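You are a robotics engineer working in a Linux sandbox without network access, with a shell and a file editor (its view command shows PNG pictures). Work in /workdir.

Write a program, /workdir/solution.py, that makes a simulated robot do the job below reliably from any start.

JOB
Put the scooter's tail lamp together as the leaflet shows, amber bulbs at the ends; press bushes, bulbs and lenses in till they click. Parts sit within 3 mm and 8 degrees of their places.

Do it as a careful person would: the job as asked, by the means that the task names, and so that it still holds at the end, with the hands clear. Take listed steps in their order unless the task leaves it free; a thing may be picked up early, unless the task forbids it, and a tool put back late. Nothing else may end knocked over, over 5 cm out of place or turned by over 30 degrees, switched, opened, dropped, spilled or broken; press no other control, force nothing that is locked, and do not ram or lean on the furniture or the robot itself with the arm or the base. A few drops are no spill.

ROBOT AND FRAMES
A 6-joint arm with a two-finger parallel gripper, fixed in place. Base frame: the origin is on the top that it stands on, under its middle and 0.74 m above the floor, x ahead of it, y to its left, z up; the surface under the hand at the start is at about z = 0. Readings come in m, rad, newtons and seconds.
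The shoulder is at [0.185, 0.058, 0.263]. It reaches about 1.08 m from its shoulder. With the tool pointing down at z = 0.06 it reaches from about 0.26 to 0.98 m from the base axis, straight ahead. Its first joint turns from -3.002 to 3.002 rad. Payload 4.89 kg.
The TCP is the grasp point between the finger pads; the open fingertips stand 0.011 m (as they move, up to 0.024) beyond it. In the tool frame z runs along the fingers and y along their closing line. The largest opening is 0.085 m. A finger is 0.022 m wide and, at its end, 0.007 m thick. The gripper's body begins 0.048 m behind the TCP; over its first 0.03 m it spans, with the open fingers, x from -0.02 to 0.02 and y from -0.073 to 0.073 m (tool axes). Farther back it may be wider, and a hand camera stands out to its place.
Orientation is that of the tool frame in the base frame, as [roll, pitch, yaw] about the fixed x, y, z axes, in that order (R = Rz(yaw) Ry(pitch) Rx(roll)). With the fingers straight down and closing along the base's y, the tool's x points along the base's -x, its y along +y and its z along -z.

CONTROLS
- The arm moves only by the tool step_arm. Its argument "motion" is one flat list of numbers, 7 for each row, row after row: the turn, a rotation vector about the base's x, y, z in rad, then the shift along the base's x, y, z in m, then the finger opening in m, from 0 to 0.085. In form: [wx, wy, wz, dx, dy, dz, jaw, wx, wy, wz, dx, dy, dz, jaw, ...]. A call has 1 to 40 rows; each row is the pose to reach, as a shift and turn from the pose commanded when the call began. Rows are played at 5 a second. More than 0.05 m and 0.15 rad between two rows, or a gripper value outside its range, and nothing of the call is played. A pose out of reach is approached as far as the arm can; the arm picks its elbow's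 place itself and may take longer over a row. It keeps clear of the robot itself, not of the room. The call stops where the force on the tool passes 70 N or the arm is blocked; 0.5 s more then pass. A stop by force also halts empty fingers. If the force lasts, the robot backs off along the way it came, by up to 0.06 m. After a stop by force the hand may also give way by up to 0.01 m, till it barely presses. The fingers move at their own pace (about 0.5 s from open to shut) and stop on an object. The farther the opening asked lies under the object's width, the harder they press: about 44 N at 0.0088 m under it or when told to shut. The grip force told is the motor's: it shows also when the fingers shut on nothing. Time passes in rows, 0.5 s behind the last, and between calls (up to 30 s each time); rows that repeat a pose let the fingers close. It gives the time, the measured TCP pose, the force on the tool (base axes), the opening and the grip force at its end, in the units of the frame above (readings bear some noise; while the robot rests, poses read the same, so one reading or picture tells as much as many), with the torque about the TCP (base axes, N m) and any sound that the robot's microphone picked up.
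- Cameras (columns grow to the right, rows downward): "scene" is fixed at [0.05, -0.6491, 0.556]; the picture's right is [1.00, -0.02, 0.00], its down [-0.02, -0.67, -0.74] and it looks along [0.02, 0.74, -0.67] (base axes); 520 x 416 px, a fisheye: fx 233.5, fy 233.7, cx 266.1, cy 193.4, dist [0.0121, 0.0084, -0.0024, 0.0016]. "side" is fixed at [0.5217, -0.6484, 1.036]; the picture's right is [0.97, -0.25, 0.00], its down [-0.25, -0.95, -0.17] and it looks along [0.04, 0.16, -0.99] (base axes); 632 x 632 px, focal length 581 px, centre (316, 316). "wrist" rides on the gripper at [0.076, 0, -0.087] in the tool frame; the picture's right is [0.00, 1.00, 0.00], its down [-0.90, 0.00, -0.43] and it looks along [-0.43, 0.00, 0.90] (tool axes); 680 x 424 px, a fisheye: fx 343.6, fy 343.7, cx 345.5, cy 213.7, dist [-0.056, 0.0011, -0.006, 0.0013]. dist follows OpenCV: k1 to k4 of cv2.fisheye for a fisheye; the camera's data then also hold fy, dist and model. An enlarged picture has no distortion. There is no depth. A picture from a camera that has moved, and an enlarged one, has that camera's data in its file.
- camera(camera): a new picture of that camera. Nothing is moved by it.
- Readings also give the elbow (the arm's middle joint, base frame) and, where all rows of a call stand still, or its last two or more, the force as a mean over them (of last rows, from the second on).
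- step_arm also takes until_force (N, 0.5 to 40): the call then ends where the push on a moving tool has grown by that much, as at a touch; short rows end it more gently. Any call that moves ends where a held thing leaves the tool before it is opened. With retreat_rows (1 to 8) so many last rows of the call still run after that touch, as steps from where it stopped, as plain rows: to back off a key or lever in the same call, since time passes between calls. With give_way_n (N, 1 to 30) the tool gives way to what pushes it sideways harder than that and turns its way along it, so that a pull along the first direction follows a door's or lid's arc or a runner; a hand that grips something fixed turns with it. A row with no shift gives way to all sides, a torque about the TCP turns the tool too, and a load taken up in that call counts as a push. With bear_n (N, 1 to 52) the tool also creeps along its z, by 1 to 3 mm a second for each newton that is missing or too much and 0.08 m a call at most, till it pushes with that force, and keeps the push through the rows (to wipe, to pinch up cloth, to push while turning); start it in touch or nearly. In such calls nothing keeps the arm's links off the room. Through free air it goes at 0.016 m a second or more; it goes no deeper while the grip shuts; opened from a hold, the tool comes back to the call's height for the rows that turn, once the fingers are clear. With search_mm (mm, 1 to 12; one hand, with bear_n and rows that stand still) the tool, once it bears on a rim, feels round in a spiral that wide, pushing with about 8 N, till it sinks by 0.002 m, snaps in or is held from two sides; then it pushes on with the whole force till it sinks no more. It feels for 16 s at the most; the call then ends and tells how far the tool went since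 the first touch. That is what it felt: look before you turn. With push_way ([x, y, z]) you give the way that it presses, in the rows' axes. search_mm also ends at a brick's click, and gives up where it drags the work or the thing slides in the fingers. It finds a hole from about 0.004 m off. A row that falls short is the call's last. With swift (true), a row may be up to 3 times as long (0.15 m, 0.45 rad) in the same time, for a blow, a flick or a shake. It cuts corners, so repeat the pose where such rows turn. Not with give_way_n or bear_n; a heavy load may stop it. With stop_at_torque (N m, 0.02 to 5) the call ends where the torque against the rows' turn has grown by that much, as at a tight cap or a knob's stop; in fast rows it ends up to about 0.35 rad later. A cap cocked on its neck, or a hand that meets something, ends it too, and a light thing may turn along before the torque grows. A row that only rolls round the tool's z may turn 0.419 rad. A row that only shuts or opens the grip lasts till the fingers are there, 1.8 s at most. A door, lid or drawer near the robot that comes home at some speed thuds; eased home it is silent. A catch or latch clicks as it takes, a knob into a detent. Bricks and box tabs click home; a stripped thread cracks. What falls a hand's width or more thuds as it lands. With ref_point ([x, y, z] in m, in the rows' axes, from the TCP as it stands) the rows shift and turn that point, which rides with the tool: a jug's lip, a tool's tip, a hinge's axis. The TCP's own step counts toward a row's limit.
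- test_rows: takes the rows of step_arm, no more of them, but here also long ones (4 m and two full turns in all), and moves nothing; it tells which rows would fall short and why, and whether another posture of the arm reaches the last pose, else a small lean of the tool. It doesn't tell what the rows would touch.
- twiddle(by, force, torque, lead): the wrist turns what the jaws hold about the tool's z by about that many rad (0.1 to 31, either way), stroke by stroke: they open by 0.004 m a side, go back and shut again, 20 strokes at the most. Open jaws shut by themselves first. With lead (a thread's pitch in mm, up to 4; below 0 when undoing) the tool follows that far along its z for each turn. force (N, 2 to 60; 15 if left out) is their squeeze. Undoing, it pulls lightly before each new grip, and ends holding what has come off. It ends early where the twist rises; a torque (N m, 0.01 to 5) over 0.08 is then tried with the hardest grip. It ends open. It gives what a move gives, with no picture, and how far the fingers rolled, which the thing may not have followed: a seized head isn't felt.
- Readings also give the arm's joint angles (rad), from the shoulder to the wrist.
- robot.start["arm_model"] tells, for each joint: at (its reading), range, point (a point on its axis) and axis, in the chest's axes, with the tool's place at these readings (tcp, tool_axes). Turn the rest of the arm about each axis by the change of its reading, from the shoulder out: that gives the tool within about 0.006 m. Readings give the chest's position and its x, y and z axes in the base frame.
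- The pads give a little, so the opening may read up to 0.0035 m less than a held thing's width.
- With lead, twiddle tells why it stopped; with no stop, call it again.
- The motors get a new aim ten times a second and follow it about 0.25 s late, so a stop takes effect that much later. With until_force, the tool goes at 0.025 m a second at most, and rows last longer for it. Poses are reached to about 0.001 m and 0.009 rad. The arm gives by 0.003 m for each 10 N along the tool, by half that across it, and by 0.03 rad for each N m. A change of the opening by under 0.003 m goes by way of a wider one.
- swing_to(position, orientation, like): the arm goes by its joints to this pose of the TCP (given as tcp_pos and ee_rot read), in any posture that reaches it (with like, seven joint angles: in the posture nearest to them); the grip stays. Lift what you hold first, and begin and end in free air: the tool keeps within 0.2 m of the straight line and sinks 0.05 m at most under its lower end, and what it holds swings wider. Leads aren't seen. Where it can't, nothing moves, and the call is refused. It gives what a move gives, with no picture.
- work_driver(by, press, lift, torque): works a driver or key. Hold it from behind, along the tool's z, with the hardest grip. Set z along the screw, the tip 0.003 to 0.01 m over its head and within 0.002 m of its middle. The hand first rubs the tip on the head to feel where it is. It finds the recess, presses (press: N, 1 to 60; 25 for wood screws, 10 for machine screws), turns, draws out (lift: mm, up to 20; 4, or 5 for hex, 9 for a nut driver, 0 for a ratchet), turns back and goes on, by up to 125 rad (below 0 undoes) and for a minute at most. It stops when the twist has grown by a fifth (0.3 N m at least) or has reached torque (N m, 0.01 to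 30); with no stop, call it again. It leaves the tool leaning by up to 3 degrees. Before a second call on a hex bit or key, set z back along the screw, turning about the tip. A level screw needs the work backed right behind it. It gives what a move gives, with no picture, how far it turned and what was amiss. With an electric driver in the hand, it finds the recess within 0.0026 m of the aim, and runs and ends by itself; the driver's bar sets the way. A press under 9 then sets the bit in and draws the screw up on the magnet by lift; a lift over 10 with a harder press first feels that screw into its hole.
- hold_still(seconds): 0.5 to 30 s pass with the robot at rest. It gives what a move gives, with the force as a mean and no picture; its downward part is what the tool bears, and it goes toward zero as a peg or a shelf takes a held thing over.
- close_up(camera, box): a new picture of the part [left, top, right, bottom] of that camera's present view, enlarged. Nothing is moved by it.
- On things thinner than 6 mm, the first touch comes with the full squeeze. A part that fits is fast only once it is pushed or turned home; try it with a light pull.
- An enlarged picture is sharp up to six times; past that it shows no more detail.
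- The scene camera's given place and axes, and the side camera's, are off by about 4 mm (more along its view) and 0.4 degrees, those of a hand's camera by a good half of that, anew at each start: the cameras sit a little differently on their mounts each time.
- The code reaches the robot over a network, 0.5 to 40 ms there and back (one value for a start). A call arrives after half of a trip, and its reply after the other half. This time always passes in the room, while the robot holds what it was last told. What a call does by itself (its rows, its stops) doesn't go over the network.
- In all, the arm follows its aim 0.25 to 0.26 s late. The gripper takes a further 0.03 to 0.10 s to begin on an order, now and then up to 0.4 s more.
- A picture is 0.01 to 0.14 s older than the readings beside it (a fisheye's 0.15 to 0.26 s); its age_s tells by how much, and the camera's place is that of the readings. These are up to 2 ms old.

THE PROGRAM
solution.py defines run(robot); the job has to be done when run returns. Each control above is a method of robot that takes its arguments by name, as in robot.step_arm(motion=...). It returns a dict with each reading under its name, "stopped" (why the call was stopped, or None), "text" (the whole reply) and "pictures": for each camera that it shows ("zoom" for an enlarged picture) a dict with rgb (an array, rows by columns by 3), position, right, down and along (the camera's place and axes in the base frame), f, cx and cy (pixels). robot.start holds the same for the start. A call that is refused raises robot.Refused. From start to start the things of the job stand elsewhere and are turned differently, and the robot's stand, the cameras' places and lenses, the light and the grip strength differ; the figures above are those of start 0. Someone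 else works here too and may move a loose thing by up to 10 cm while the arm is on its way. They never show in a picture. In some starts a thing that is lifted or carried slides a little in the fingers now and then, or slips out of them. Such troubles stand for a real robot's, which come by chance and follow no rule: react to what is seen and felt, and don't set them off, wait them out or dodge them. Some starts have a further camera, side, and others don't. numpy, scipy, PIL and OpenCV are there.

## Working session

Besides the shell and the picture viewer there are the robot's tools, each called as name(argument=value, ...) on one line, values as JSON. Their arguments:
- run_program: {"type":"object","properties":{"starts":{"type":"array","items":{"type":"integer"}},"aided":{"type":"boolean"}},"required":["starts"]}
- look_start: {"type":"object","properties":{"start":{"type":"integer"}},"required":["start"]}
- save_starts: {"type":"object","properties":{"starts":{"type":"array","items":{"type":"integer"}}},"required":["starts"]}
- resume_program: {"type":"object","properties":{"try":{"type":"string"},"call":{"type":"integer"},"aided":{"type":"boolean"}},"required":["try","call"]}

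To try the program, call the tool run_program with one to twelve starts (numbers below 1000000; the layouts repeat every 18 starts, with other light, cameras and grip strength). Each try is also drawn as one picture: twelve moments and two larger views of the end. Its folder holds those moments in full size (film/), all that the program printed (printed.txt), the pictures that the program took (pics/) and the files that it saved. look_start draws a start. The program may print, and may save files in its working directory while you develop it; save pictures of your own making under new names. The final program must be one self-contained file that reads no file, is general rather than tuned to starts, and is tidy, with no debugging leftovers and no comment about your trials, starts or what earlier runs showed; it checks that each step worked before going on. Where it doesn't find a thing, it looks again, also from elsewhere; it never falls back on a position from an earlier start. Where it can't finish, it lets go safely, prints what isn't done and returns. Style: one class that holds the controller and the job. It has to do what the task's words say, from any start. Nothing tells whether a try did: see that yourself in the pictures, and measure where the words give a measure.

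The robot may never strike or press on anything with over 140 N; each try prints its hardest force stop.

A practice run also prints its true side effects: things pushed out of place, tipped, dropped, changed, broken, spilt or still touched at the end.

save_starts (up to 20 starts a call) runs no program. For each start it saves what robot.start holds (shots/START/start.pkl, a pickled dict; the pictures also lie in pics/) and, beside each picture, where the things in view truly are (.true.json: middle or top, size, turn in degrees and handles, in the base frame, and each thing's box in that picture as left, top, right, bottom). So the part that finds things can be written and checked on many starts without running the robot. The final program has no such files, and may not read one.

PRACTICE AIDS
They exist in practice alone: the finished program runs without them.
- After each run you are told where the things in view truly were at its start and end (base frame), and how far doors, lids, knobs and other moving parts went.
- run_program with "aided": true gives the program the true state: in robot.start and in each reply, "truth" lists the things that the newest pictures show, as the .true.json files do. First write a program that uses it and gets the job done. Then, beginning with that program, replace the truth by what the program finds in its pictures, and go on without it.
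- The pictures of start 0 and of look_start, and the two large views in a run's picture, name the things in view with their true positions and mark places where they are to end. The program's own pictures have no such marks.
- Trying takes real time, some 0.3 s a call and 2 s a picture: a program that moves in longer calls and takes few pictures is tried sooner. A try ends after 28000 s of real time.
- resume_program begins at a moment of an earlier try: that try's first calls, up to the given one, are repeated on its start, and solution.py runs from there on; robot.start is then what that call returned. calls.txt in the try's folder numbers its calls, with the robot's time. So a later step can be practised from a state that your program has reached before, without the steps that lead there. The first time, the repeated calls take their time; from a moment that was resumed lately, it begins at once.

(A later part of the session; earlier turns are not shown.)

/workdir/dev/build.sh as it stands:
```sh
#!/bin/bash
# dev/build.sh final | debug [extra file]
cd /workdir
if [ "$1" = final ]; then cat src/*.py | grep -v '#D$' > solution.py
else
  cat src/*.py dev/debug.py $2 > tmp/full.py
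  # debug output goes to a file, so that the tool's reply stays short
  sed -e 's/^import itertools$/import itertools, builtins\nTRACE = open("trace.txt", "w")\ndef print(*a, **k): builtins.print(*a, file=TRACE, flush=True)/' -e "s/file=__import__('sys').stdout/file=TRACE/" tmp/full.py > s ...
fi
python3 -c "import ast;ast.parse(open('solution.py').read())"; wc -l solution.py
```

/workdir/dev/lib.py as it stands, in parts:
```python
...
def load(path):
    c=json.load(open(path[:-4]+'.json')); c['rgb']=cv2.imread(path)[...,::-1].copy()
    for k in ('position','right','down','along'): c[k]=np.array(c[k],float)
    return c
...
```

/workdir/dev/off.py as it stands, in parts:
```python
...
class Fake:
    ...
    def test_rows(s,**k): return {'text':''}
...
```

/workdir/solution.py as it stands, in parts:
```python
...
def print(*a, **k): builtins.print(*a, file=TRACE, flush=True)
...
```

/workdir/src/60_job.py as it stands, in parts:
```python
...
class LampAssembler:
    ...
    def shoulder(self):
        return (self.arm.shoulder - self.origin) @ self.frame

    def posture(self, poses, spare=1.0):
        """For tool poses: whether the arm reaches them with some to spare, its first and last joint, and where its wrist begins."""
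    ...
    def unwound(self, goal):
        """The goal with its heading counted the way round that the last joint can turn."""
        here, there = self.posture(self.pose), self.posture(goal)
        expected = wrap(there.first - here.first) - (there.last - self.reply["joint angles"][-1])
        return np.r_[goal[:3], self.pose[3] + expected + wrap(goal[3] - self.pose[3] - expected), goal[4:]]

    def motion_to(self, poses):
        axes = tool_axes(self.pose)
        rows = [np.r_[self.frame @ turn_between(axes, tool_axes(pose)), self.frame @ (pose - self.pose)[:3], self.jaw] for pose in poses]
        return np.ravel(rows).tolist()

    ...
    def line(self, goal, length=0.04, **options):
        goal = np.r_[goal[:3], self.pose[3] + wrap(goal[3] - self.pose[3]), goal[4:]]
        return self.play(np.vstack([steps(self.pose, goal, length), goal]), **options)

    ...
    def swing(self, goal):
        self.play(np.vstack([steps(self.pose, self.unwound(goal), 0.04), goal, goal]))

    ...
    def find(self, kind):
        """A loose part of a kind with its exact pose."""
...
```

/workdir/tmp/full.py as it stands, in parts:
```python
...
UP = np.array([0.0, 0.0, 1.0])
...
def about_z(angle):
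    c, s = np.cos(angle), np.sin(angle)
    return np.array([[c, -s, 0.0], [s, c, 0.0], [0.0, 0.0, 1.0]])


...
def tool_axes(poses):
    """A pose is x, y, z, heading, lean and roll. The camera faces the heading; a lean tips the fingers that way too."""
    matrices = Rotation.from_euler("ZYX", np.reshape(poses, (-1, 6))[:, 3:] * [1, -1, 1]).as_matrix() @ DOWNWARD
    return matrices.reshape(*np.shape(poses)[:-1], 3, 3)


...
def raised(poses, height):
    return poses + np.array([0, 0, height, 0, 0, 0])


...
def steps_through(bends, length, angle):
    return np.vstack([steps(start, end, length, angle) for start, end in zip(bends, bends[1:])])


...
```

```bash
cd /workdir; grep -n "" runs/028_start31/trace.txt | grep -v "^[0-9]*:    " | cut -c1-330 | sed -n 1,90p
```

```text
1:LAMP [ 0.6133 -0.2627 -0.0006] -44.68 [ 0.2  0.1 -1.4 -0.9  1.1 -6.8] 0.49 6
2:FOUND [('clear bulb', np.float64(0.55)), ('clear bulb', np.float64(0.65)), ('clear bulb', np.float64(0.51))] 18
3:== blue bush -0.062 100.2
4:   (call 75)
5:   examined [29, 30] [ 279.1 -257.2    9. ] z [-0.  0.  1.] [0.98 0.87]  
6:  grasp [ 0.275 -0.251  0.033  5.236  0.35   0.   ] 0.03 0.0061 0.73
7:   pregrasp [31] [ 279.3 -257.5    9. ] z [-0.  0.  1.] [0.87] moved [ 0.2 -0.3 -0. ] 
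8:  grip [-0.  -0.1  0.3] 0.0175 21.7 held [ 1.6 -0.1 25.2]
9:   inhand 32 | 0.81 [-0.9  0.  -0. ] [ 0. -0. -0.] | 0.97 [-2.6 -0.   2.3] [ 0.  -5.1 -0. ] 
10:  set down at [-0.063 -0.192  0.033  5.236  0.352  0.   ]
11:  touched [-0.   0.2  0.1] [-1.1, 0.2, 0.0]
12:   examined [33, 34] [ -59.9 -198.4    9. ] z [-0.  0.  1.] [0.99 0.99]  
13:  grasp [-0.06  -0.198  0.034  5.76   0.     0.   ] 0.03 0.0097 0.0
14:   pregrasp [35] [ -59.4 -198.4    9. ] z [-0.  0.  1.] [0.99] moved [0.4 0.  0. ] 
15:  grip [-0.  -0.  -0.2] 0.0178 27.4 held [-0.   0.  24.9]
16:   inhand 36 | 0.80 [-1.3  0.  -0. ] [-0. -0. -0.] | 0.87 [-0.7 -0.  -0.9] [-0.  -3.5  0. ] 
17:  search 2 from [ 0.1 -0.1 10.7] to [ 0.7 -0.3 -0.2] 1 [0.2, 0.2, -0.1] 0.0178 stopped in row 8: it sank and 
18:== blue bush 0.062 161.5
19:   (call 127)
20:   examined [37, 38] [240.9 -96.1   9. ] z [-0.  0.  1.] [0.98 0.91]  
21:  grasp [ 0.241 -0.096  0.034  3.927  0.     0.   ] 0.03 0.0097 0.0
22:   pregrasp [39] [240.  -96.3   9. ] z [-0.  0.  1.] [0.9] moved [-0.9 -0.2  0. ] 
23:  grip [ 0.  -0.1 -0.5] 0.0174 26.2 held [ 0.  -0.1 24.7]
24:   inhand 40 | 0.82 [-0.9 -0.1 -0. ] [-0. -0.  0.] | 0.90 [-0.6 -0.2 -0.6] [-0.  -3.6 -0. ] 
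25:  search 2 from [-0.5 -0.  10.9] to [ 0.7 -0.8 -0.1] 2 [-0.8, -0.3, 0.3] 0.0174 stopped in row 8: it sank and 
26:== square reflector -0.081 188.8
27:   (call 153)
28:   falls short [-0.31 -0.06  0.09  4.45 -0.44  0.  ] 0.13 0 [1.75 1.75 1.75 1.4  1.4  1.4 ] would fall short: row 6, 7, 8 (row 6: the arm would meet the robot's body; short by 0.025 m and 0.035 rad; no clear posture reaches the last pose from here; it does with the tool turned by [0.209, 0.122, 0.105] rad about the base axes)
29:   falls short [-0.31 -0.06  0.09  4.45 -0.44  0.  ] 0.2 0.1 [1.75 1.75 1.62 1.55 1.4  1.4 ] would fall short: row 6, 7 (row 6: the arm would meet the robot's body; short by 0.028 m and 0.0 rad; no clear posture reaches the last pose from here; it does with the tool turned by [0.209, 0.122, 0.105] rad about the base axes)
30:   falls short [-0.31 -0.06  0.09  4.45 -0.44  0.  ] 0.34 0 [1.75 1.75 1.75 1.4  1.4  1.4 ] would fall short: row 6, 7, 8 (row 6: the arm would meet the robot's body; short by 0.025 m and 0.035 rad; no clear posture reaches the last pose from here; it does with the tool turned by [0.209, 0.122, 0.105] rad about the base axes)
31:   falls short [-0.31 -0.06  0.09  4.45 -0.44  0.  ] 0.34 0.1 [1.75 1.75 1.62 1.55 1.4  1.4 ] would fall short: row 6, 7 (row 6: the arm would meet the robot's body; short by 0.028 m and 0.0 rad; no clear posture reaches the last pose from here; it does with the tool turned by [0.209, 0.122, 0.105] rad about the base axes)
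32:   falls short [-0.31 -0.06  0.09  4.45 -0.44  0.  ] 0.34 0.25 [1.75 1.75 1.59 1.65 1.4  1.4 ] would fall short: row 8, 9 (row 8: the arm would meet the robot's body; short by 0.027 m and 0.0 rad; no clear posture reaches the last pose from here; it does with the tool turned by [0.209, 0.122, 0.105] rad about the base axes)
33:   examined [41, 42] [-299.6  -33.6   12.1] z [ 0. -0.  1.] [0.97 0.99]  
34:  grasp [-0.3   -0.034  0.041  6.014  0.     0.   ] 0.06 0.0191 0.05
35:   pregrasp [43] [-299.4  -33.6   12.1] z [ 0. -0.  1.] [0.96] moved [0.2 0.  0. ] 
36:  grip [-0.   0.   0.5] 0.0467 19.3 held [-0.   0.2 29.2]
37:   inhand 44 | 0.89 [-0.5 -0.  -0. ] [ 0. -0. -0.] | 0.90 [-0.7 -0.   0.2] [ 0.  -0.3 -0.1] 
38:  lowered to [ 0.3 -0.9 14.2] [-0.4, -0.4, 0.5]
39:  search 2 from [ 0.3 -0.9 14.2] to [0.6 1.  1. ] 2 [0.6, 0.0, 0.7] 0.0467 stopped in row 8: it sank and 
40:   seat [45, 46] [-81.2   0.5  32.2] z [0.01 0.   1.  ] [1. 1.] moved [-0.2  0.5  0.2] 
41:== square reflector 0.081 226.2
42:   (call 193)
43:   falls short [-0.34 -0.13  0.1   6.02  0.01  0.  ] 0.13 0 [0.15 0.15 0.15 0.   0.   0.  ] would fall short: row 4, 5, 6 (row 4: the arm would meet the robot's body; short by 0.006 m and 0.087 rad; no clear posture reaches the last pose from here; it does with the tool turned by [-0.14, 0.227, 0.0] rad about the base axes)
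44:   falls short [-0.34 -0.13  0.1   6.02  0.01  0.  ] 0.2 0.1 [0.15 0.15 0.27 0.14 0.   0.  ] would fall short: row 5, 6 (row 5: the arm would meet the robot's body; short by 0.02 m and 0.0 rad; no clear posture reaches the last pose from here; it does with the tool turned by [-0.14, 0.227, 0.0] rad about the base axes)
45:   falls short [-0.34 -0.13  0.1   6.02  0.01  0.  ] 0.34 0 [0.15 0.15 0.15 0.   0.   0.  ] would fall short: row 4, 5, 6 (row 4: the arm would meet the robot's body; short by 0.006 m and 0.087 rad; no clear posture reaches the last pose from here; it does with the tool turned by [-0.14, 0.227, 0.0] rad about the base axes)
46:   falls short [-0.34 -0.13  0.1   6.02  0.01  0.  ] 0.34 0.1 [0.15 0.15 0.27 0.14 0.   0.  ] would fall short: row 5, 6 (row 5: the arm would meet the robot's body; short by 0.02 m and 0.0 rad; no clear posture reaches the last pose from here; it does with the tool turned by [-0.14, 0.227, 0.0] rad about the base axes)
47:   falls short [-0.34 -0.13  0.1   6.02  0.01  0.  ] 0.34 0.25 [0.15 0.15 0.38 0.24 0.   0.  ] would fall short: row 9, 10 (row 9: the arm would meet the robot's body; short by 0.017 m and 0.0 rad; no clear posture reaches the last pose from here; it does with the tool turned by [-0.14, 0.227, 0.0] rad about the base axes)
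48:   falls short [-0.34 -0.12  0.1   5.5   0.01  0.  ] 0.13 0 [0.15 0.15 0.15 0.55 0.55 0.55] would fall short: row 4, 5, 6 (row 4: the arm would meet the robot's body; short by 0.007 m and 0.087 rad; no clear posture reaches the last pose from here; it does with the tool turned by [0.0, 0.262, 0.0] rad about the base axes)
49:   falls short [-0.34 -0.12  0.1   5.5   0.01  0.  ] 0.2 0.1 [0.15 0.15 0.27 0.68 0.55 0.55] would fall short: row 5, 6 (row 5: the arm would meet the robot's body; short by 0.015 m and 0.0 rad; no clear posture reaches the last pose from here; it does with the tool turned by [0.0, 0.262, 0.0] rad about the base axes)
50:   falls short [-0.34 -0.12  0.1   5.5   0.01  0.  ] 0.34 0 [0.15 0.15 0.15 0.55 0.55 0.55] would fall short: row 4, 5, 6 (row 4: the arm would meet the robot's body; short by 0.007 m and 0.087 rad; no clear posture reaches the last pose from here; it does with the tool turned by [0.0, 0.262, 0.0] rad about the base axes)
51:   falls short [-0.34 -0.12  0.1   5.5   0.01  0.  ] 0.34 0.1 [0.15 0.15 0.27 0.68 0.55 0.55] would fall short: row 5, 6 (row 5: the arm would meet the robot's body; short by 0.015 m and 0.0 rad; no clear posture reaches the last pose from here; it does with the tool turned by [0.0, 0.262, 0.0] rad about the base axes)
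52:   falls short [-0.34 -0.12  0.1   5.5   0.01  0.  ] 0.34 0.25 [0.15 0.15 0.38 0.77 0.55 0.55] would fall short: row 9, 10 (row 9: the arm would meet the robot's body; short by 0.014 m and 0.0 rad; no clear posture reaches the last pose from here; it does with the tool turned by [0.0, 0.262, 0.0] rad about the base axes)
53:   falls short [-0.34 -0.13  0.1   0.26  0.01  0.  ] 0.13 0 [ 0.15  0.15  0.15 -0.54 -0.54 -0.54] would fall short: row 6, 7, 8 (row 6: the arm would meet the robot's body; short by 0.005 m and 0.122 rad; no clear posture reaches the last pose from here; it does with the tool turned by [-0.07, 0.244, 0.0] rad about the base a
54:   falls short [-0.34 -0.13  0.1   0.26  0.01  0.  ] 0.2 0.1 [ 0.15  0.15  0.27 -0.39 -0.54 -0.54] would fall short: row 7, 8 (row 7: the arm would meet the robot's body; short by 0.019 m and 0.0 rad; no clear posture reaches the last pose from here; it does with the tool turned by [-0.07, 0.244, 0.0] rad about the base axes)
55:   falls short [-0.34 -0.13  0.1   0.26  0.01  0.  ] 0.34 0 [ 0.15  0.15  0.15 -0.54 -0.54 -0.54] would fall short: row 6, 7, 8 (row 6: the arm would meet the robot's body; short by 0.005 m and 0.122 rad; no clear posture reaches the last pose from here; it does with the tool turned by [-0.07, 0.244, 0.0] rad about the base a
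56:   falls short [-0.34 -0.13  0.1   0.26  0.01  0.  ] 0.34 0.1 [ 0.15  0.15  0.27 -0.39 -0.54 -0.54] would fall short: row 7, 8 (row 7: the arm would meet the robot's body; short by 0.019 m and 0.0 rad; no clear posture reaches the last pose from here; it does with the tool turned by [-0.07, 0.244, 0.0] rad about the base axes
57:   falls short [-0.34 -0.13  0.1   0.26  0.01  0.  ] 0.34 0.25 [ 0.15  0.15  0.38 -0.29 -0.54 -0.54] would fall short: row 11, 12 (row 11: the arm would meet the robot's body; short by 0.02 m and 0.0 rad; no clear posture reaches the last pose from here; it does with the tool turned by [-0.07, 0.244, 0.0] rad about the base a
58:   falls short [-0.33 -0.12  0.1   4.97  0.01  0.  ] 0.13 0 [0.15 0.15 0.15 1.08 1.08 1.08] would fall short: row 6, 7, 8 (row 6: the arm would meet the robot's body; short by 0.008 m and 0.209 rad; no clear posture reaches the last pose from here; it does with the tool turned by [0.122, 0.227, 0.0] rad about the base axes)
59:   falls short [-0.33 -0.12  0.1   4.97  0.01  0.  ] 0.2 0.1 [0.15 0.15 0.27 1.21 1.08 1.08] would fall short: row 7, 8 (row 7: the arm would meet the robot's body; short by 0.011 m and 0.0 rad; no clear posture reaches the last pose from here; it does with the tool turned by [0.122, 0.227, 0.0] rad about the base axes)
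60:   falls short [-0.33 -0.12  0.1   4.97  0.01  0.  ] 0.34 0 [0.15 0.15 0.15 1.08 1.08 1.08] would fall short: row 6, 7, 8 (row 6: the arm would meet the robot's body; short by 0.008 m and 0.209 rad; no clear posture reaches the last pose from here; it does with the tool turned by [0.122, 0.227, 0.0] rad about the base axes)
61:   falls short [-0.33 -0.12  0.1   4.97  0.01  0.  ] 0.34 0.1 [0.15 0.15 0.27 1.21 1.08 1.08] would fall short: row 7, 8 (row 7: the arm would meet the robot's body; short by 0.011 m and 0.0 rad; no clear posture reaches the last pose from here; it does with the tool turned by [0.122, 0.227, 0.0] rad about the base axes)
62:   falls short [-0.33 -0.12  0.1   4.97  0.01  0.  ] 0.34 0.25 [0.15 0.15 0.38 1.3  1.08 1.08] would fall short: row 11, 12 (row 11: the arm would meet the robot's body; short by 0.011 m and 0.0 rad; no clear posture reaches the last pose from here; it does with the tool turned by [0.122, 0.227, 0.0] rad about the base axes)
63:   falls short [-0.34 -0.13  0.1   0.79  0.01  0.  ] 0.13 0 [ 0.15  0.15  0.15 -1.08 -1.08 -1.08] would fall short: row 7, 8, 9 (row 7: the arm would meet the robot's body; short by 0.005 m and 0.192 rad; no clear posture reaches the last pose from here; it does with the tool turned by [-0.262, 0.0, 0.0] rad about the base ax
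64:   falls short [-0.34 -0.13  0.1   0.79  0.01  0.  ] 0.2 0.1 [ 0.15  0.15  0.27 -0.92 -1.08 -1.08] would fall short: row 8, 9 (row 8: the arm would meet the robot's body; short by 0.018 m and 0.0 rad; no clear posture reaches the last pose from here; it does with the tool turned by [-0.262, 0.0, 0.0] rad about the base axes)
65:   falls short [-0.34 -0.13  0.1   0.79  0.01  0.  ] 0.34 0 [ 0.15  0.15  0.15 -1.08 -1.08 -1.08] would fall short: row 7, 8, 9 (row 7: the arm would meet the robot's body; short by 0.005 m and 0.192 rad; no clear posture reaches the last pose from here; it does with the tool turned by [-0.262, 0.0, 0.0] rad about the base ax
66:   falls short [-0.34 -0.13  0.1   0.79  0.01  0.  ] 0.34 0.1 [ 0.15  0.15  0.27 -0.92 -1.08 -1.08] would fall short: row 8, 9 (row 8: the arm would meet the robot's body; short by 0.018 m and 0.0 rad; no clear posture reaches the last pose from here; it does with the tool turned by [-0.262, 0.0, 0.0] rad about the base axes)
67:   falls short [-0.34 -0.13  0.1   0.79  0.01  0.  ] 0.34 0.25 [ 0.15  0.15  0.38 -0.81 -1.08 -1.08] would fall short: row 12, 13 (row 12: the arm would meet the robot's body; short by 0.018 m and 0.0 rad; no clear posture reaches the last pose from here; it does with the tool turned by [-0.262, 0.0, 0.0] rad about the base a
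68:   falls short [-0.33 -0.12  0.1   4.45  0.01  0.  ] 0.13 0 [0.15 0.15 0.15 1.61 1.61 1.61] would fall short: row 6, 7, 8, 9 (row 6: the arm would meet the robot's body; short by 0.005 m and 0.192 rad; no clear posture reaches the last pose from here; it does with the tool turned by [0.227, 0.14, 0.0] rad about the base axes)
69:   falls short [-0.33 -0.12  0.1   4.45  0.01  0.  ] 0.2 0.1 [0.15 0.15 0.27 1.73 1.61 1.61] would fall short: row 8, 9 (row 8: the arm would meet the robot's body; short by 0.005 m and 0.0 rad; no clear posture reaches the last pose from here; it does with the tool turned by [0.227, 0.14, 0.0] rad about the base axes)
70:   falls short [-0.33 -0.12  0.1   4.45  0.01  0.  ] 0.34 0 [0.15 0.15 0.15 1.61 1.61 1.61] would fall short: row 6, 7, 8, 9 (row 6: the arm would meet the robot's body; short by 0.005 m and 0.192 rad; no clear posture reaches the last pose from here; it does with the tool turned by [0.227, 0.14, 0.0] rad about the base axes)
71:   falls short [-0.33 -0.12  0.1   4.45  0.01  0.  ] 0.34 0.1 [0.15 0.15 0.27 1.73 1.61 1.61] would fall short: row 8, 9 (row 8: the arm would meet the robot's body; short by 0.005 m and 0.0 rad; no clear posture reaches the last pose from here; it does with the tool turned by [0.227, 0.14, 0.0] rad about the base axes)
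72:   falls short [-0.33 -0.12  0.1   4.45  0.01  0.  ] 0.34 0.25 [0.15 0.15 0.38 1.82 1.61 1.61] would fall short: row 12, 13 (row 12: the arm would meet the robot's body; short by 0.005 m and 0.0 rad; no clear posture reaches the last pose from here; it does with the tool turned by [0.227, 0.14, 0.0] rad about the base axes)
73:square reflector: there is no clear way; trying again
74:   falls short [-0.34 -0.13  0.1   1.05  0.01  0.  ] 0.13 0 [-1.26 -1.26 -1.26 -1.35 -1.35 -1.35] would fall short: row 5, 6, 7 (row 5: the arm would meet the robot's body; short by 0.008 m and 0.14 rad; no clear posture reaches the last pose from here; it does with the tool turned by [-0.244, -0.07, 0.0] rad about the base a
75:   falls short [-0.34 -0.13  0.1   1.05  0.01  0.  ] 0.2 0.1 [-1.26 -1.26 -1.31 -1.19 -1.35 -1.35] would fall short: row 6, 7 (row 6: the arm would meet the robot's body; short by 0.017 m and 0.0 rad; no clear posture reaches the last pose from here; it does with the tool turned by [-0.244, -0.07, 0.0] rad about the base axes
76:   falls short [-0.34 -0.13  0.1   1.05  0.01  0.  ] 0.34 0 [-1.26 -1.26 -1.26 -1.35 -1.35 -1.35] would fall short: row 5, 6, 7 (row 5: the arm would meet the robot's body; short by 0.008 m and 0.14 rad; no clear posture reaches the last pose from here; it does with the tool turned by [-0.244, -0.07, 0.0] rad about the base a
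77:   falls short [-0.34 -0.13  0.1   1.05  0.01  0.  ] 0.34 0.1 [-1.26 -1.26 -1.31 -1.19 -1.35 -1.35] would fall short: row 6, 7 (row 6: the arm would meet the robot's body; short by 0.017 m and 0.0 rad; no clear posture reaches the last pose from here; it does with the tool turned by [-0.244, -0.07, 0.0] rad about the base axe
78:   falls short [-0.34 -0.13  0.1   1.05  0.01  0.  ] 0.34 0.25 [-1.26 -1.26 -1.35 -1.08 -1.35 -1.35] would fall short: row 10, 11 (row 10: the arm would meet the robot's body; short by 0.017 m and 0.0 rad; no clear posture reaches the last pose from here; it does with the tool turned by [-0.244, -0.07, 0.0] rad about the base
79:   falls short [-0.34 -0.13  0.1   0.52  0.01  0.  ] 0.13 0 [-1.26 -1.26 -1.26 -0.81 -0.81 -0.81] would fall short: row 6, 7, 8 (row 6: the arm would meet the robot's body; short by 0.006 m and 0.192 rad; no clear posture reaches the last pose from here; it does with the tool turned by [-0.262, 0.07, 0.0] rad about the base a
80:   falls short [-0.34 -0.13  0.1   0.52  0.01  0.  ] 0.2 0.1 [-1.26 -1.26 -1.31 -0.66 -0.81 -0.81] would fall short: row 7, 8 (row 7: the arm would meet the robot's body; short by 0.02 m and 0.0 rad; no clear posture reaches the last pose from here; it does with the tool turned by [-0.262, 0.07, 0.0] rad about the base axes)
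81:   falls short [-0.34 -0.13  0.1   0.52  0.01  0.  ] 0.34 0 [-1.26 -1.26 -1.26 -0.81 -0.81 -0.81] would fall short: row 6, 7, 8 (row 6: the arm would meet the robot's body; short by 0.006 m and 0.192 rad; no clear posture reaches the last pose from here; it does with the tool turned by [-0.262, 0.07, 0.0] rad about the base a
82:   falls short [-0.34 -0.13  0.1   0.52  0.01  0.  ] 0.34 0.1 [-1.26 -1.26 -1.31 -0.66 -0.81 -0.81] would fall short: row 7, 8 (row 7: the arm would meet the robot's body; short by 0.02 m and 0.0 rad; no clear posture reaches the last pose from here; it does with the tool turned by [-0.262, 0.07, 0.0] rad about the base axes)
83:   falls short [-0.34 -0.13  0.1   0.52  0.01  0.  ] 0.34 0.25 [-1.26 -1.26 -1.35 -0.55 -0.81 -0.81] would fall short: row 11, 12 (row 11: the arm would meet the robot's body; short by 0.02 m and 0.0 rad; no clear posture reaches the last pose from here; it does with the tool turned by [-0.262, 0.07, 0.0] rad about the base a
84:   falls short [-0.33 -0.14  0.1   1.57  0.01  0.  ] 0.13 0 [-1.26 -1.26 -1.26 -1.87 -1.87 -1.87] would fall short: row 4, 5, 6 (row 4: the arm would meet the robot's body; short by 0.012 m and 0.14 rad; no clear posture reaches the last pose from here; it does with the tool turned by [-0.192, -0.192, 0.0] rad about the base 
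85:   falls short [-0.33 -0.14  0.1   1.57  0.01  0.  ] 0.2 0.1 [-1.26 -1.26 -1.31 -1.71 -1.87 -1.87] would fall short: row 5, 6 (row 5: the arm would meet the robot's body; short by 0.013 m and 0.0 rad; no clear posture reaches the last pose from here; it does with the tool turned by [-0.192, -0.192, 0.0] rad about the base axe
86:   falls short [-0.33 -0.14  0.1   1.57  0.01  0.  ] 0.34 0 [-1.26 -1.26 -1.26 -1.87 -1.87 -1.87] would fall short: row 4, 5, 6 (row 4: the arm would meet the robot's body; short by 0.012 m and 0.14 rad; no clear posture reaches the last pose from here; it does with the tool turned by [-0.192, -0.192, 0.0] rad about the base 
87:   falls short [-0.33 -0.14  0.1   1.57  0.01  0.  ] 0.34 0.1 [-1.26 -1.26 -1.31 -1.71 -1.87 -1.87] would fall short: row 5, 6 (row 5: the arm would meet the robot's body; short by 0.013 m and 0.0 rad; no clear posture reaches the last pose from here; it does with the tool turned by [-0.192, -0.192, 0.0] rad about the base ax
88:   falls short [-0.33 -0.14  0.1   1.57  0.01  0.  ] 0.34 0.25 [-1.26 -1.26 -1.35 -1.6  -1.87 -1.87] would fall short: row 9, 10 (row 9: the arm would meet the robot's body; short by 0.012 m and 0.0 rad; no clear posture reaches the last pose from here; it does with the tool turned by [-0.192, -0.192, 0.0] rad about the base 
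89:   falls short [-0.34 -0.13  0.1   0.    0.01  0.  ] 0.13 0 [-1.26 -1.26 -1.26 -0.27 -0.27 -0.27] would fall short: row 8, 9, 10 (row 8: the arm would meet the robot's body; short by 0.005 m and 0.244 rad; no clear posture reaches the last pose from here; it does with the tool turned by [-0.192, 0.192, 0.0] rad about the base
90:   falls short [-0.34 -0.13  0.1   0.    0.01  0.  ] 0.2 0.1 [-1.26 -1.26 -1.31 -0.12 -0.27 -0.27] would fall short: row 9, 10 (row 9: the arm would meet the robot's body; short by 0.021 m and 0.0 rad; no clear posture reaches the last pose from here; it does with the tool turned by [-0.192, 0.192, 0.0] rad about the base axe
```

View /workdir/runs/028_start31/film.png

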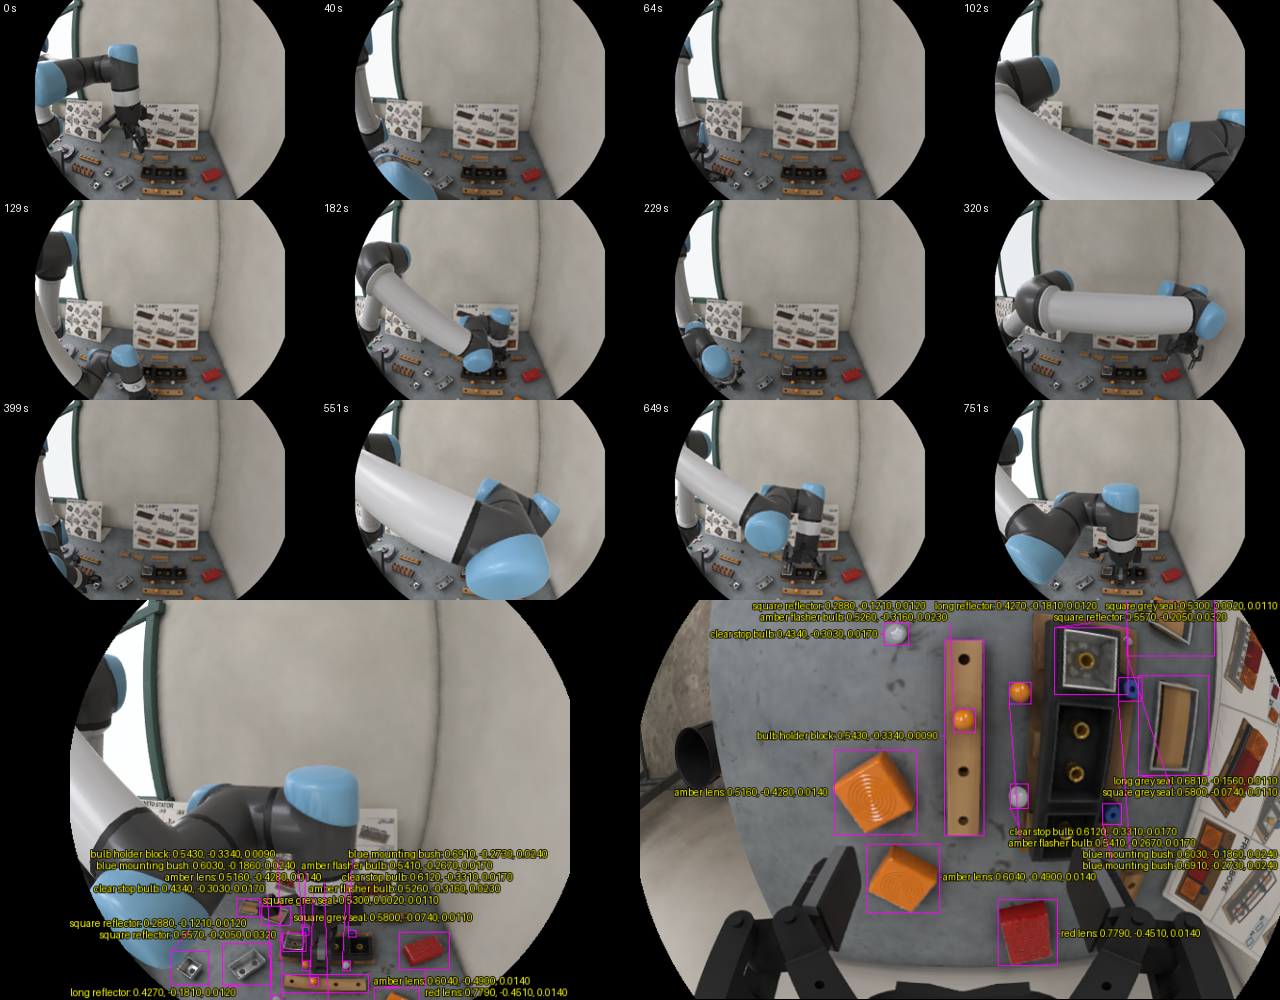

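```bash
cd /workdir; python3 - <<'E'
import pickle,glob,numpy as np
np.set_printoptions(suppress=True,precision=3,linewidth=200)
for s in (0,13):
    d=pickle.load(open(f'shots/{s}/start.pkl','rb'))
    m=d['arm_model']; print(s, d['chest position'])
    for k,v in m.items(): print(k, np.array(v))
E
python3 - <<'E'
import json,glob,numpy as np
rows=[]
for f in sorted(glob.glob('/workdir/shots/*/pics/*.true.json')):
    s=int(f.split('/')[3])
    t=json.load(open(f))
    t=t if isinstance(t,list) else t.get('things',t)
    for x in t:
        c=x.get('centre')
        if c is not None: rows.append((round(float(np.hypot(c[0],c[1])),3),s,x['name'],tuple(np.round(c,3))))
for r in sorted(set(rows))[:25]: print(r)
E
```

```text
0 [0.0, 0.0, 0.2629]
at [-1.139  0.281  0.     1.661  1.942  1.571 -1.141]
range [[-2.967  2.967]
 [-1.658  1.955]
 [ 0.     0.   ]
 [ 0.035  2.862]
 [-1.152  4.765]
 [-2.967  2.967]
 [-3.054  3.054]]
point [[ 0.06   0.     0.   ]
 [ 0.185  0.058  0.   ]
 [ 0.185  0.058  0.   ]
 [ 0.116 -0.104  0.408]
 [ 0.269 -0.436  0.266]
 [ 0.384 -0.383  0.266]
 [ 0.426 -0.474  0.166]]
axis [[ 0.     0.     1.   ]
 [ 0.908  0.418  0.   ]
 [ 0.     0.     0.   ]
 [ 0.908  0.418  0.   ]
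 [-0.908 -0.418  0.   ]
 [-0.418  0.908 -0.   ]
 [-0.    -0.    -1.   ]]
slides [False False False False False False False]
tcp [ 0.426 -0.474  0.024]
tool_axes [[-1.    -0.002  0.   ]
 [-0.002  1.    -0.   ]
 [-0.    -0.    -1.   ]]
13 [-0.0001, -0.0001, 0.2629]
at [-0.623  0.002  0.     2.017  2.019  1.571 -0.624]
range [[-2.967  2.967]
 [-1.658  1.955]
 [ 0.     0.   ]
 [ 0.035  2.862]
 [-1.152  4.765]
 [-2.967  2.967]
 [-3.054  3.054]]
point [[ 0.06   0.     0.   ]
 [ 0.141  0.112  0.   ]
 [ 0.141  0.112  0.   ]
 [ 0.065  0.005  0.425]
 [ 0.352 -0.201  0.255]
 [ 0.426 -0.098  0.255]
 [ 0.507 -0.156  0.155]]
axis [[ 0.     0.     1.   ]
 [ 0.584  0.812  0.   ]
 [ 0.     0.     0.   ]
 [ 0.584  0.812  0.   ]
 [-0.584 -0.812  0.   ]
 [-0.812  0.584 -0.   ]
 [ 0.    -0.    -1.   ]]
slides [False False False False False False False]
tcp [ 0.507 -0.156  0.013]
tool_axes [[-1.    -0.001 -0.   ]
 [-0.001  1.    -0.   ]
 [ 0.    -0.    -1.   ]]
(0.312, 13, 'square reflector', (np.float64(0.288), np.float64(-0.121), np.float64(0.012)))
(0.332, 12, 'long reflector', (np.float64(0.251), np.float64(-0.217), np.float64(0.012)))
(0.357, 8, 'red pole washer', (np.float64(0.355), np.float64(-0.039), np.float64(0.019)))
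(0.364, 16, 'square reflector', (np.float64(0.357), np.float64(-0.073), np.float64(0.012)))
(0.367, 1, 'square reflector', (np.float64(0.287), np.float64(-0.229), np.float64(0.012)))
(0.372, 10, 'red pole washer', (np.float64(0.355), np.float64(-0.11), np.float64(0.019)))
(0.385, 13, 'square reflector', (np.float64(0.377), np.float64(-0.076), np.float64(0.012)))
(0.391, 7, 'square reflector', (np.float64(0.39), np.float64(0.032), np.float64(0.012)))
(0.397, 3, 'square reflector', (np.float64(0.336), np.float64(-0.212), np.float64(0.012)))
(0.418, 14, 'square reflector', (np.float64(0.382), np.float64(-0.169), np.float64(0.012)))
(0.428, 15, 'square reflector', (np.float64(0.394), np.float64(-0.167), np.float64(0.012)))
(0.429, 7, 'long reflector', (np.float64(0.374), np.float64(0.21), np.float64(0.012)))
(0.437, 12, 'square reflector', (np.float64(0.357), np.float64(-0.252), np.float64(0.012)))
(0.437, 16, 'long reflector', (np.float64(0.41), np.float64(-0.151), np.float64(0.012)))
(0.44, 3, 'black pickup', (np.float64(0.437), np.float64(0.055), np.float64(0.014)))
(0.44, 5, 'red pole washer', (np.float64(0.426), np.float64(-0.11), np.float64(0.019)))
(0.444, 16, 'square grey seal', (np.float64(0.444), np.float64(-0.014), np.float64(0.011)))
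(0.445, 8, 'square reflector', (np.float64(0.437), np.float64(-0.085), np.float64(0.012)))
(0.445, 16, 'square reflector', (np.float64(0.347), np.float64(-0.279), np.float64(0.012)))
(0.446, 2, 'square reflector', (np.float64(0.369), np.float64(-0.25), np.float64(0.012)))
(0.447, 0, 'long reflector', (np.float64(0.393), np.float64(-0.214), np.float64(0.012)))
(0.447, 3, 'square grey seal', (np.float64(0.439), np.float64(-0.084), np.float64(0.011)))
(0.461, 6, 'long reflector', (np.float64(0.407), np.float64(-0.216), np.float64(0.012)))
(0.463, 9, 'red pole washer', (np.float64(0.429), np.float64(0.173), np.float64(0.019)))
(0.464, 12, 'square grey seal', (np.float64(0.46), np.float64(-0.058), np.float64(0.011)))
```

```bash
cd /workdir; cat > tmp/probe.py <<'E'

def go(job):
    out = []
    job.line(raised(job.pose, 0.3 - job.pose[2]))
    foot = job.arm.shoulder * [1, 1, 0]
    az = -0.5
    job.swing(np.r_[foot + 0.45 * about_z(az)[:, 0] + 0.3 * UP, az, 0, 0])
    for z in (0.03, 0.06, 0.1, 0.15, 0.2, 0.3):
        for heading, lean in [(0, 0), (2.6, 0), (1.57, 0)] + [(h, l) for h in (0, 1.57, 0.8) for l in (0.25, -0.25, 0.5, -0.5)]:
            lo, hi = 0.1, 0.46; why = ''
            for _ in range(7):
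                r = (lo + hi) / 2
                goal = job.unwound(np.r_[foot + r * about_z(az)[:, 0] + z * UP, az + heading, lean, 0])
                mid = np.r_[job.pose[:2], z, goal[3:]]
                text = job.robot.test_rows(motion=job.motion_to(steps_through([job.pose, mid, goal], 0.1, 0.3)))["text"]
                if "fall short" in text: lo = r; why = text[text.find('('):][:50]
                else: hi = r
            goal = np.r_[foot + hi * about_z(az)[:, 0] + z * UP, az + heading, lean, 0]
            p = job.posture(goal)
            centre = goal[:3] - job.arm.hand * tool_axes(goal)[:, 2] - job.shoulder()
            w = p.wrist - job.shoulder()
            print('z', z, 'h', heading, 'l', lean, 'r %.3f' % hi, 'centre r %.3f z %.3f' % (np.hypot(*centre[:2]), centre[2]), 'wrist out %.3f z %.3f d %.3f' % (w @ about_z(p.first)[:, 0], w[2], np.linalg.norm(w)), why)
    print(job.arm)
E
dev/build.sh debug tmp/probe.py
```

```text
1589 solution.py
```

run_program(starts=[13])

```text
start 13: the program ran to its end; ended at 3 s after 632 calls; force stops 0; side effects: none; picture: runs/029_start13/film.png
truly, at the start (base frame, m): square reflector middle [0.377, -0.076, 0.012], turned -150.0 degrees; square grey seal middle [0.53, 0.002, 0.011], turned -46.0 degrees; long reflector middle [0.427, -0.181, 0.012], turned 8.0 degrees; long grey seal middle [0.681, -0.156, 0.011], turned -43.0 degrees; square reflector middle [0.288, -0.121, 0.012], turned -148.0 degrees; square grey seal middle [0.58, -0.074, 0.011], turned -57.0 degrees; amber lens middle [0.604, -0.49, 0.014], turned 101.0 degrees; amber flasher bulb middle [0.526, -0.316, 0.023], turned -45.0 degrees; red lens middle [0.779, -0.451, 0.014], turned -31.0 degrees;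 clear stop bulb middle [0.612, -0.331, 0.017], turned -150.0 degrees; clear stop bulb middle [0.434, -0.303, 0.017], turned -99.0 degrees; amber lens middle [0.516, -0.428, 0.014], turned 74.0 degrees; amber flasher bulb middle [0.541, -0.267, 0.017], turned -36.0 degrees; blue mounting bush middle [0.631, -0.641, 0.009], turned -98.0 degrees; blue mounting bush middle [0.717, -0.5, 0.009], turned 26.0 degrees; seal rest middle [0.58, -0.074, 0.005], turned -57.0 degrees
truly, at the end (base frame, m): square reflector middle [0.377, -0.076, 0.012], turned -150.0 degrees; square grey seal middle [0.53, 0.002, 0.011], turned -46.0 degrees; long reflector middle [0.427, -0.181, 0.012], turned 8.0 degrees; long grey seal middle [0.681, -0.156, 0.011], turned -43.0 degrees; square reflector middle [0.288, -0.121, 0.012], turned -148.0 degrees; square grey seal middle [0.58, -0.074, 0.011], turned -57.0 degrees; amber lens middle [0.604, -0.49, 0.014], turned 101.0 degrees; amber flasher bulb middle [0.526, -0.316, 0.023], turned -45.0 degrees; red lens middle [0.779, -0.451, 0.014], turned -31.0 degrees; clear stop bulb middle [0.612, -0.331, 0.017], turned -150.0 degrees; clear stop bulb middle [0.434, -0.303, 0.017], turned -99.0 degrees; amber lens middle [0.516, -0.428, 0.014], turned 74.0 degrees; amber flasher bulb middle [0.541, -0.267, 0.017], turned -36.0 degrees; blue mounting bush middle [0.631, -0.641, 0.009], turned -98.0 degrees; blue mounting bush middle [0.717, -0.5, 0.009], turned 26.0 degrees; bulb holder block middle [0.543, -0.334, 0.009], turned -45.0 degrees
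```

```bash
cd /workdir; cut -c1-150 runs/029_start13/trace.txt | sed 's/(row [0-9]*: //; s/the arm would meet the robot.s body.*/BODY/'
```

```text
z 0.03 h 0 l 0 r 0.283 centre r 0.283 z 0.009 wrist out 0.149 z 0.009 d 0.149 BODY
z 0.03 h 2.6 l 0 r 0.297 centre r 0.297 z 0.009 wrist out 0.165 z 0.009 d 0.165 joint 6 at its end (1 is at the shoulder)
z 0.03 h 1.57 l 0 r 0.280 centre r 0.280 z 0.009 wrist out 0.146 z 0.009 d 0.146 BODY
z 0.03 h 0 l 0.25 r 0.342 centre r 0.282 z 0.002 wrist out 0.151 z -0.020 d 0.152 BODY
z 0.03 h 0 l -0.25 r 0.218 centre r 0.278 z 0.002 wrist out 0.146 z 0.023 d 0.148 BODY
z 0.03 h 0 l 0.5 r 0.393 centre r 0.276 z -0.020 wrist out 0.152 z -0.064 d 0.164 BODY
z 0.03 h 0 l -0.5 r 0.159 centre r 0.275 z -0.020 wrist out 0.150 z 0.023 d 0.152 BODY
z 0.03 h 1.57 l 0.25 r 0.269 centre r 0.275 z 0.002 wrist out 0.142 z 0.018 d 0.143 BODY
z 0.03 h 1.57 l -0.25 r 0.277 centre r 0.284 z 0.002 wrist out 0.150 z -0.005 d 0.150 BODY
z 0.03 h 1.57 l 0.5 r 0.249 centre r 0.275 z -0.020 wrist out 0.148 z 0.020 d 0.150 BODY
z 0.03 h 1.57 l -0.5 r 0.258 centre r 0.283 z -0.020 wrist out 0.149 z -0.024 d 0.151 BODY
z 0.03 h 0.8 l 0.25 r 0.322 centre r 0.284 z 0.002 wrist out 0.150 z -0.002 d 0.150 BODY
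z 0.03 h 0.8 l -0.25 r 0.235 centre r 0.280 z 0.002 wrist out 0.146 z 0.012 d 0.147 BODY
z 0.03 h 0.8 l 0.5 r 0.350 centre r 0.282 z -0.020 wrist out 0.148 z -0.019 d 0.149 BODY
z 0.03 h 0.8 l -0.5 r 0.184 centre r 0.278 z -0.020 wrist out 0.148 z 0.008 d 0.148 BODY
z 0.06 h 0 l 0 r 0.274 centre r 0.274 z 0.039 wrist out 0.139 z 0.039 d 0.145 BODY
z 0.06 h 2.6 l 0 r 0.297 centre r 0.297 z 0.039 wrist out 0.165 z 0.039 d 0.170 joint 6 at its end (1 is at the shoulder)
z 0.06 h 1.57 l 0 r 0.272 centre r 0.272 z 0.039 wrist out 0.136 z 0.039 d 0.142 BODY
z 0.06 h 0 l 0.25 r 0.342 centre r 0.282 z 0.032 wrist out 0.151 z 0.010 d 0.151 BODY
z 0.06 h 0 l -0.25 r 0.213 centre r 0.272 z 0.032 wrist out 0.140 z 0.053 d 0.149 BODY
z 0.06 h 0 l 0.5 r 0.384 centre r 0.268 z 0.010 wrist out 0.142 z -0.033 d 0.146 BODY
z 0.06 h 0 l -0.5 r 0.153 centre r 0.269 z 0.010 wrist out 0.143 z 0.052 d 0.153 BODY
z 0.06 h 1.57 l 0.25 r 0.266 centre r 0.273 z 0.032 wrist out 0.139 z 0.048 d 0.147 BODY
z 0.06 h 1.57 l -0.25 r 0.272 centre r 0.278 z 0.032 wrist out 0.144 z 0.024 d 0.146 BODY
z 0.06 h 1.57 l 0.5 r 0.241 centre r 0.267 z 0.010 wrist out 0.140 z 0.051 d 0.149 BODY
z 0.06 h 1.57 l -0.5 r 0.258 centre r 0.283 z 0.010 wrist out 0.149 z 0.006 d 0.149 BODY
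z 0.06 h 0.8 l 0.25 r 0.317 centre r 0.278 z 0.032 wrist out 0.144 z 0.029 d 0.147 BODY
z 0.06 h 0.8 l -0.25 r 0.232 centre r 0.277 z 0.032 wrist out 0.143 z 0.042 d 0.149 BODY
z 0.06 h 0.8 l 0.5 r 0.350 centre r 0.282 z 0.010 wrist out 0.148 z 0.011 d 0.149 BODY
z 0.06 h 0.8 l -0.5 r 0.182 centre r 0.275 z 0.010 wrist out 0.145 z 0.038 d 0.149 BODY
z 0.1 h 0 l 0 r 0.263 centre r 0.263 z 0.079 wrist out 0.127 z 0.079 d 0.149 BODY
z 0.1 h 2.6 l 0 r 0.297 centre r 0.297 z 0.079 wrist out 0.165 z 0.079 d 0.183 joint 6 at its end (1 is at the shoulder)
z 0.1 h 1.57 l 0 r 0.260 centre r 0.260 z 0.079 wrist out 0.123 z 0.079 d 0.146 BODY
z 0.1 h 0 l 0.25 r 0.331 centre r 0.271 z 0.072 wrist out 0.138 z 0.050 d 0.146 BODY
z 0.1 h 0 l -0.25 r 0.196 centre r 0.256 z 0.072 wrist out 0.120 z 0.093 d 0.152 BODY
z 0.1 h 0 l 0.5 r 0.393 centre r 0.276 z 0.050 wrist out 0.152 z 0.006 d 0.152 BODY
z 0.1 h 0 l -0.5 r 0.148 centre r 0.264 z 0.050 wrist out 0.137 z 0.092 d 0.165 BODY
z 0.1 h 1.57 l 0.25 r 0.249 centre r 0.256 z 0.072 wrist out 0.120 z 0.089 d 0.150 BODY
z 0.1 h 1.57 l -0.25 r 0.258 centre r 0.264 z 0.072 wrist out 0.128 z 0.064 d 0.143 BODY
z 0.1 h 1.57 l 0.5 r 0.213 centre r 0.242 z 0.050 wrist out 0.112 z 0.093 d 0.145 BODY
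z 0.1 h 1.57 l -0.5 r 0.246 centre r 0.272 z 0.050 wrist out 0.137 z 0.046 d 0.145 BODY
z 0.1 h 0.8 l 0.25 r 0.305 centre r 0.267 z 0.072 wrist out 0.131 z 0.069 d 0.148 BODY
z 0.1 h 0.8 l -0.25 r 0.218 centre r 0.263 z 0.072 wrist out 0.127 z 0.082 d 0.151 BODY
z 0.1 h 0.8 l 0.5 r 0.339 centre r 0.271 z 0.050 wrist out 0.136 z 0.053 d 0.146 BODY
z 0.1 h 0.8 l -0.5 r 0.168 centre r 0.262 z 0.050 wrist out 0.129 z 0.077 d 0.150 BODY
z 0.15 h 0 l 0 r 0.227 centre r 0.227 z 0.129 wrist out 0.083 z 0.129 d 0.153 BODY
z 0.15 h 2.6 l 0 r 0.297 centre r 0.297 z 0.129 wrist out 0.165 z 0.129 d 0.209 joint 6 at its end (1 is at the shoulder)
z 0.15 h 1.57 l 0 r 0.221 centre r 0.221 z 0.129 wrist out 0.076 z 0.129 d 0.150 BODY
z 0.15 h 0 l 0.25 r 0.308 centre r 0.248 z 0.122 wrist out 0.111 z 0.101 d 0.150 BODY
z 0.15 h 0 l -0.25 r 0.162 centre r 0.222 z 0.122 wrist out 0.079 z 0.142 d 0.162 BODY
z 0.15 h 0 l 0.5 r 0.384 centre r 0.268 z 0.100 wrist out 0.142 z 0.057 d 0.153 BODY
z 0.15 h 0 l -0.5 r 0.128 centre r 0.244 z 0.100 wrist out 0.113 z 0.141 d 0.181 BODY
z 0.15 h 1.57 l 0.25 r 0.201 centre r 0.210 z 0.122 wrist out 0.064 z 0.142 d 0.156 BODY
z 0.15 h 1.57 l -0.25 r 0.232 centre r 0.240 z 0.122 wrist out 0.099 z 0.113 d 0.151 BODY
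z 0.15 h 1.57 l 0.5 r 0.204 centre r 0.235 z 0.100 wrist out 0.103 z 0.144 d 0.177 BODY
z 0.15 h 1.57 l -0.5 r 0.224 centre r 0.252 z 0.100 wrist out 0.114 z 0.095 d 0.148 BODY
z 0.15 h 0.8 l 0.25 r 0.269 centre r 0.231 z 0.122 wrist out 0.088 z 0.122 d 0.151 BODY
z 0.15 h 0.8 l -0.25 r 0.179 centre r 0.225 z 0.122 wrist out 0.081 z 0.130 d 0.153 BODY
z 0.15 h 0.8 l 0.5 r 0.311 centre r 0.245 z 0.100 wrist out 0.105 z 0.108 d 0.151 BODY
z 0.15 h 0.8 l -0.5 r 0.139 centre r 0.235 z 0.100 wrist out 0.097 z 0.126 d 0.159 BODY
z 0.2 h 0 l 0 r 0.193 centre r 0.193 z 0.179 wrist out 0.039 z 0.179 d 0.183 BODY
z 0.2 h 2.6 l 0 r 0.297 centre r 0.297 z 0.179 wrist out 0.165 z 0.179 d 0.244 joint 6 at its end (1 is at the shoulder)
z 0.2 h 1.57 l 0 r 0.190 centre r 0.190 z 0.179 wrist out 0.035 z 0.179 d 0.182 BODY
z 0.2 h 0 l 0.25 r 0.243 centre r 0.184 z 0.172 wrist out 0.027 z 0.154 d 0.157 BODY
z 0.2 h 0 l -0.25 r 0.165 centre r 0.225 z 0.172 wrist out 0.082 z 0.192 d 0.209 BODY
z 0.2 h 0 l 0.5 r 0.356 centre r 0.240 z 0.150 wrist out 0.108 z 0.108 d 0.153 BODY
z 0.2 h 0 l -0.5 r 0.139 centre r 0.255 z 0.150 wrist out 0.127 z 0.192 d 0.230 BODY
z 0.2 h 1.57 l 0.25 r 0.213 centre r 0.221 z 0.172 wrist out 0.077 z 0.192 d 0.207 BODY
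z 0.2 h 1.57 l -0.25 r 0.162 centre r 0.173 z 0.172 wrist out 0.010 z 0.159 d 0.159 BODY
z 0.2 h 1.57 l 0.5 r 0.227 centre r 0.254 z 0.150 wrist out 0.126 z 0.192 d 0.229 BODY
z 0.2 h 1.57 l -0.5 r 0.165 centre r 0.202 z 0.150 wrist out 0.051 z 0.143 d 0.152 BODY
z 0.2 h 0.8 l 0.25 r 0.249 centre r 0.212 z 0.172 wrist out 0.064 z 0.175 d 0.186 BODY
z 0.2 h 0.8 l -0.25 r 0.170 centre r 0.216 z 0.172 wrist out 0.070 z 0.179 d 0.192 BODY
z 0.2 h 0.8 l 0.5 r 0.277 centre r 0.213 z 0.150 wrist out 0.067 z 0.166 d 0.179 BODY
z 0.2 h 0.8 l -0.5 r 0.128 centre r 0.225 z 0.150 wrist out 0.084 z 0.175 d 0.195 BODY
z 0.3 h 0 l 0 r 0.184 centre r 0.184 z 0.279 wrist out 0.027 z 0.279 d 0.280 BODY
z 0.3 h 2.6 l 0 r 0.297 centre r 0.297 z 0.279 wrist out 0.165 z 0.279 d 0.324 joint 6 at its end (1 is at the shoulder)
z 0.3 h 1.57 l 0 r 0.176 centre r 0.176 z 0.279 wrist out 0.014 z 0.279 d 0.279 BODY
z 0.3 h 0 l 0.25 r 0.210 centre r 0.150 z 0.272 wrist out -0.032 z 0.260 d 0.262 BODY
z 0.3 h 0 l -0.25 r 0.156 centre r 0.216 z 0.272 wrist out 0.072 z 0.291 d 0.300 BODY
z 0.3 h 0 l 0.5 r 0.263 centre r 0.147 z 0.250 wrist out -0.037 z 0.227 d 0.230 BODY
z 0.3 h 0 l -0.5 r 0.131 centre r 0.247 z 0.250 wrist out 0.117 z 0.291 d 0.314 BODY
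z 0.3 h 1.57 l 0.25 r 0.204 centre r 0.213 z 0.272 wrist out 0.067 z 0.292 d 0.300 BODY
z 0.3 h 1.57 l -0.25 r 0.145 centre r 0.157 z 0.272 wrist out -0.017 z 0.257 d 0.257 BODY
z 0.3 h 1.57 l 0.5 r 0.221 centre r 0.249 z 0.250 wrist out 0.120 z 0.292 d 0.316 BODY
z 0.3 h 1.57 l -0.5 r 0.139 centre r 0.181 z 0.250 wrist out 0.023 z 0.242 d 0.243 BODY
z 0.3 h 0.8 l 0.25 r 0.229 centre r 0.193 z 0.272 wrist out 0.038 z 0.277 d 0.280 BODY
z 0.3 h 0.8 l -0.25 r 0.139 centre r 0.186 z 0.272 wrist out 0.029 z 0.277 d 0.278 BODY
z 0.3 h 0.8 l 0.5 r 0.249 centre r 0.188 z 0.250 wrist out 0.035 z 0.274 d 0.276 BODY
z 0.3 h 0.8 l -0.5 r 0.128 centre r 0.225 z 0.250 wrist out 0.084 z 0.275 d 0.288 BODY
namespace(shoulder=array([ 0.0599, -0.0001,  0.2629]), stretch=np.float64(0.8169760090338571), offset=np.float64(0.13391613000000002), wrist=np.float6
CPU 2 s, 2 moves, 1 pictures
```

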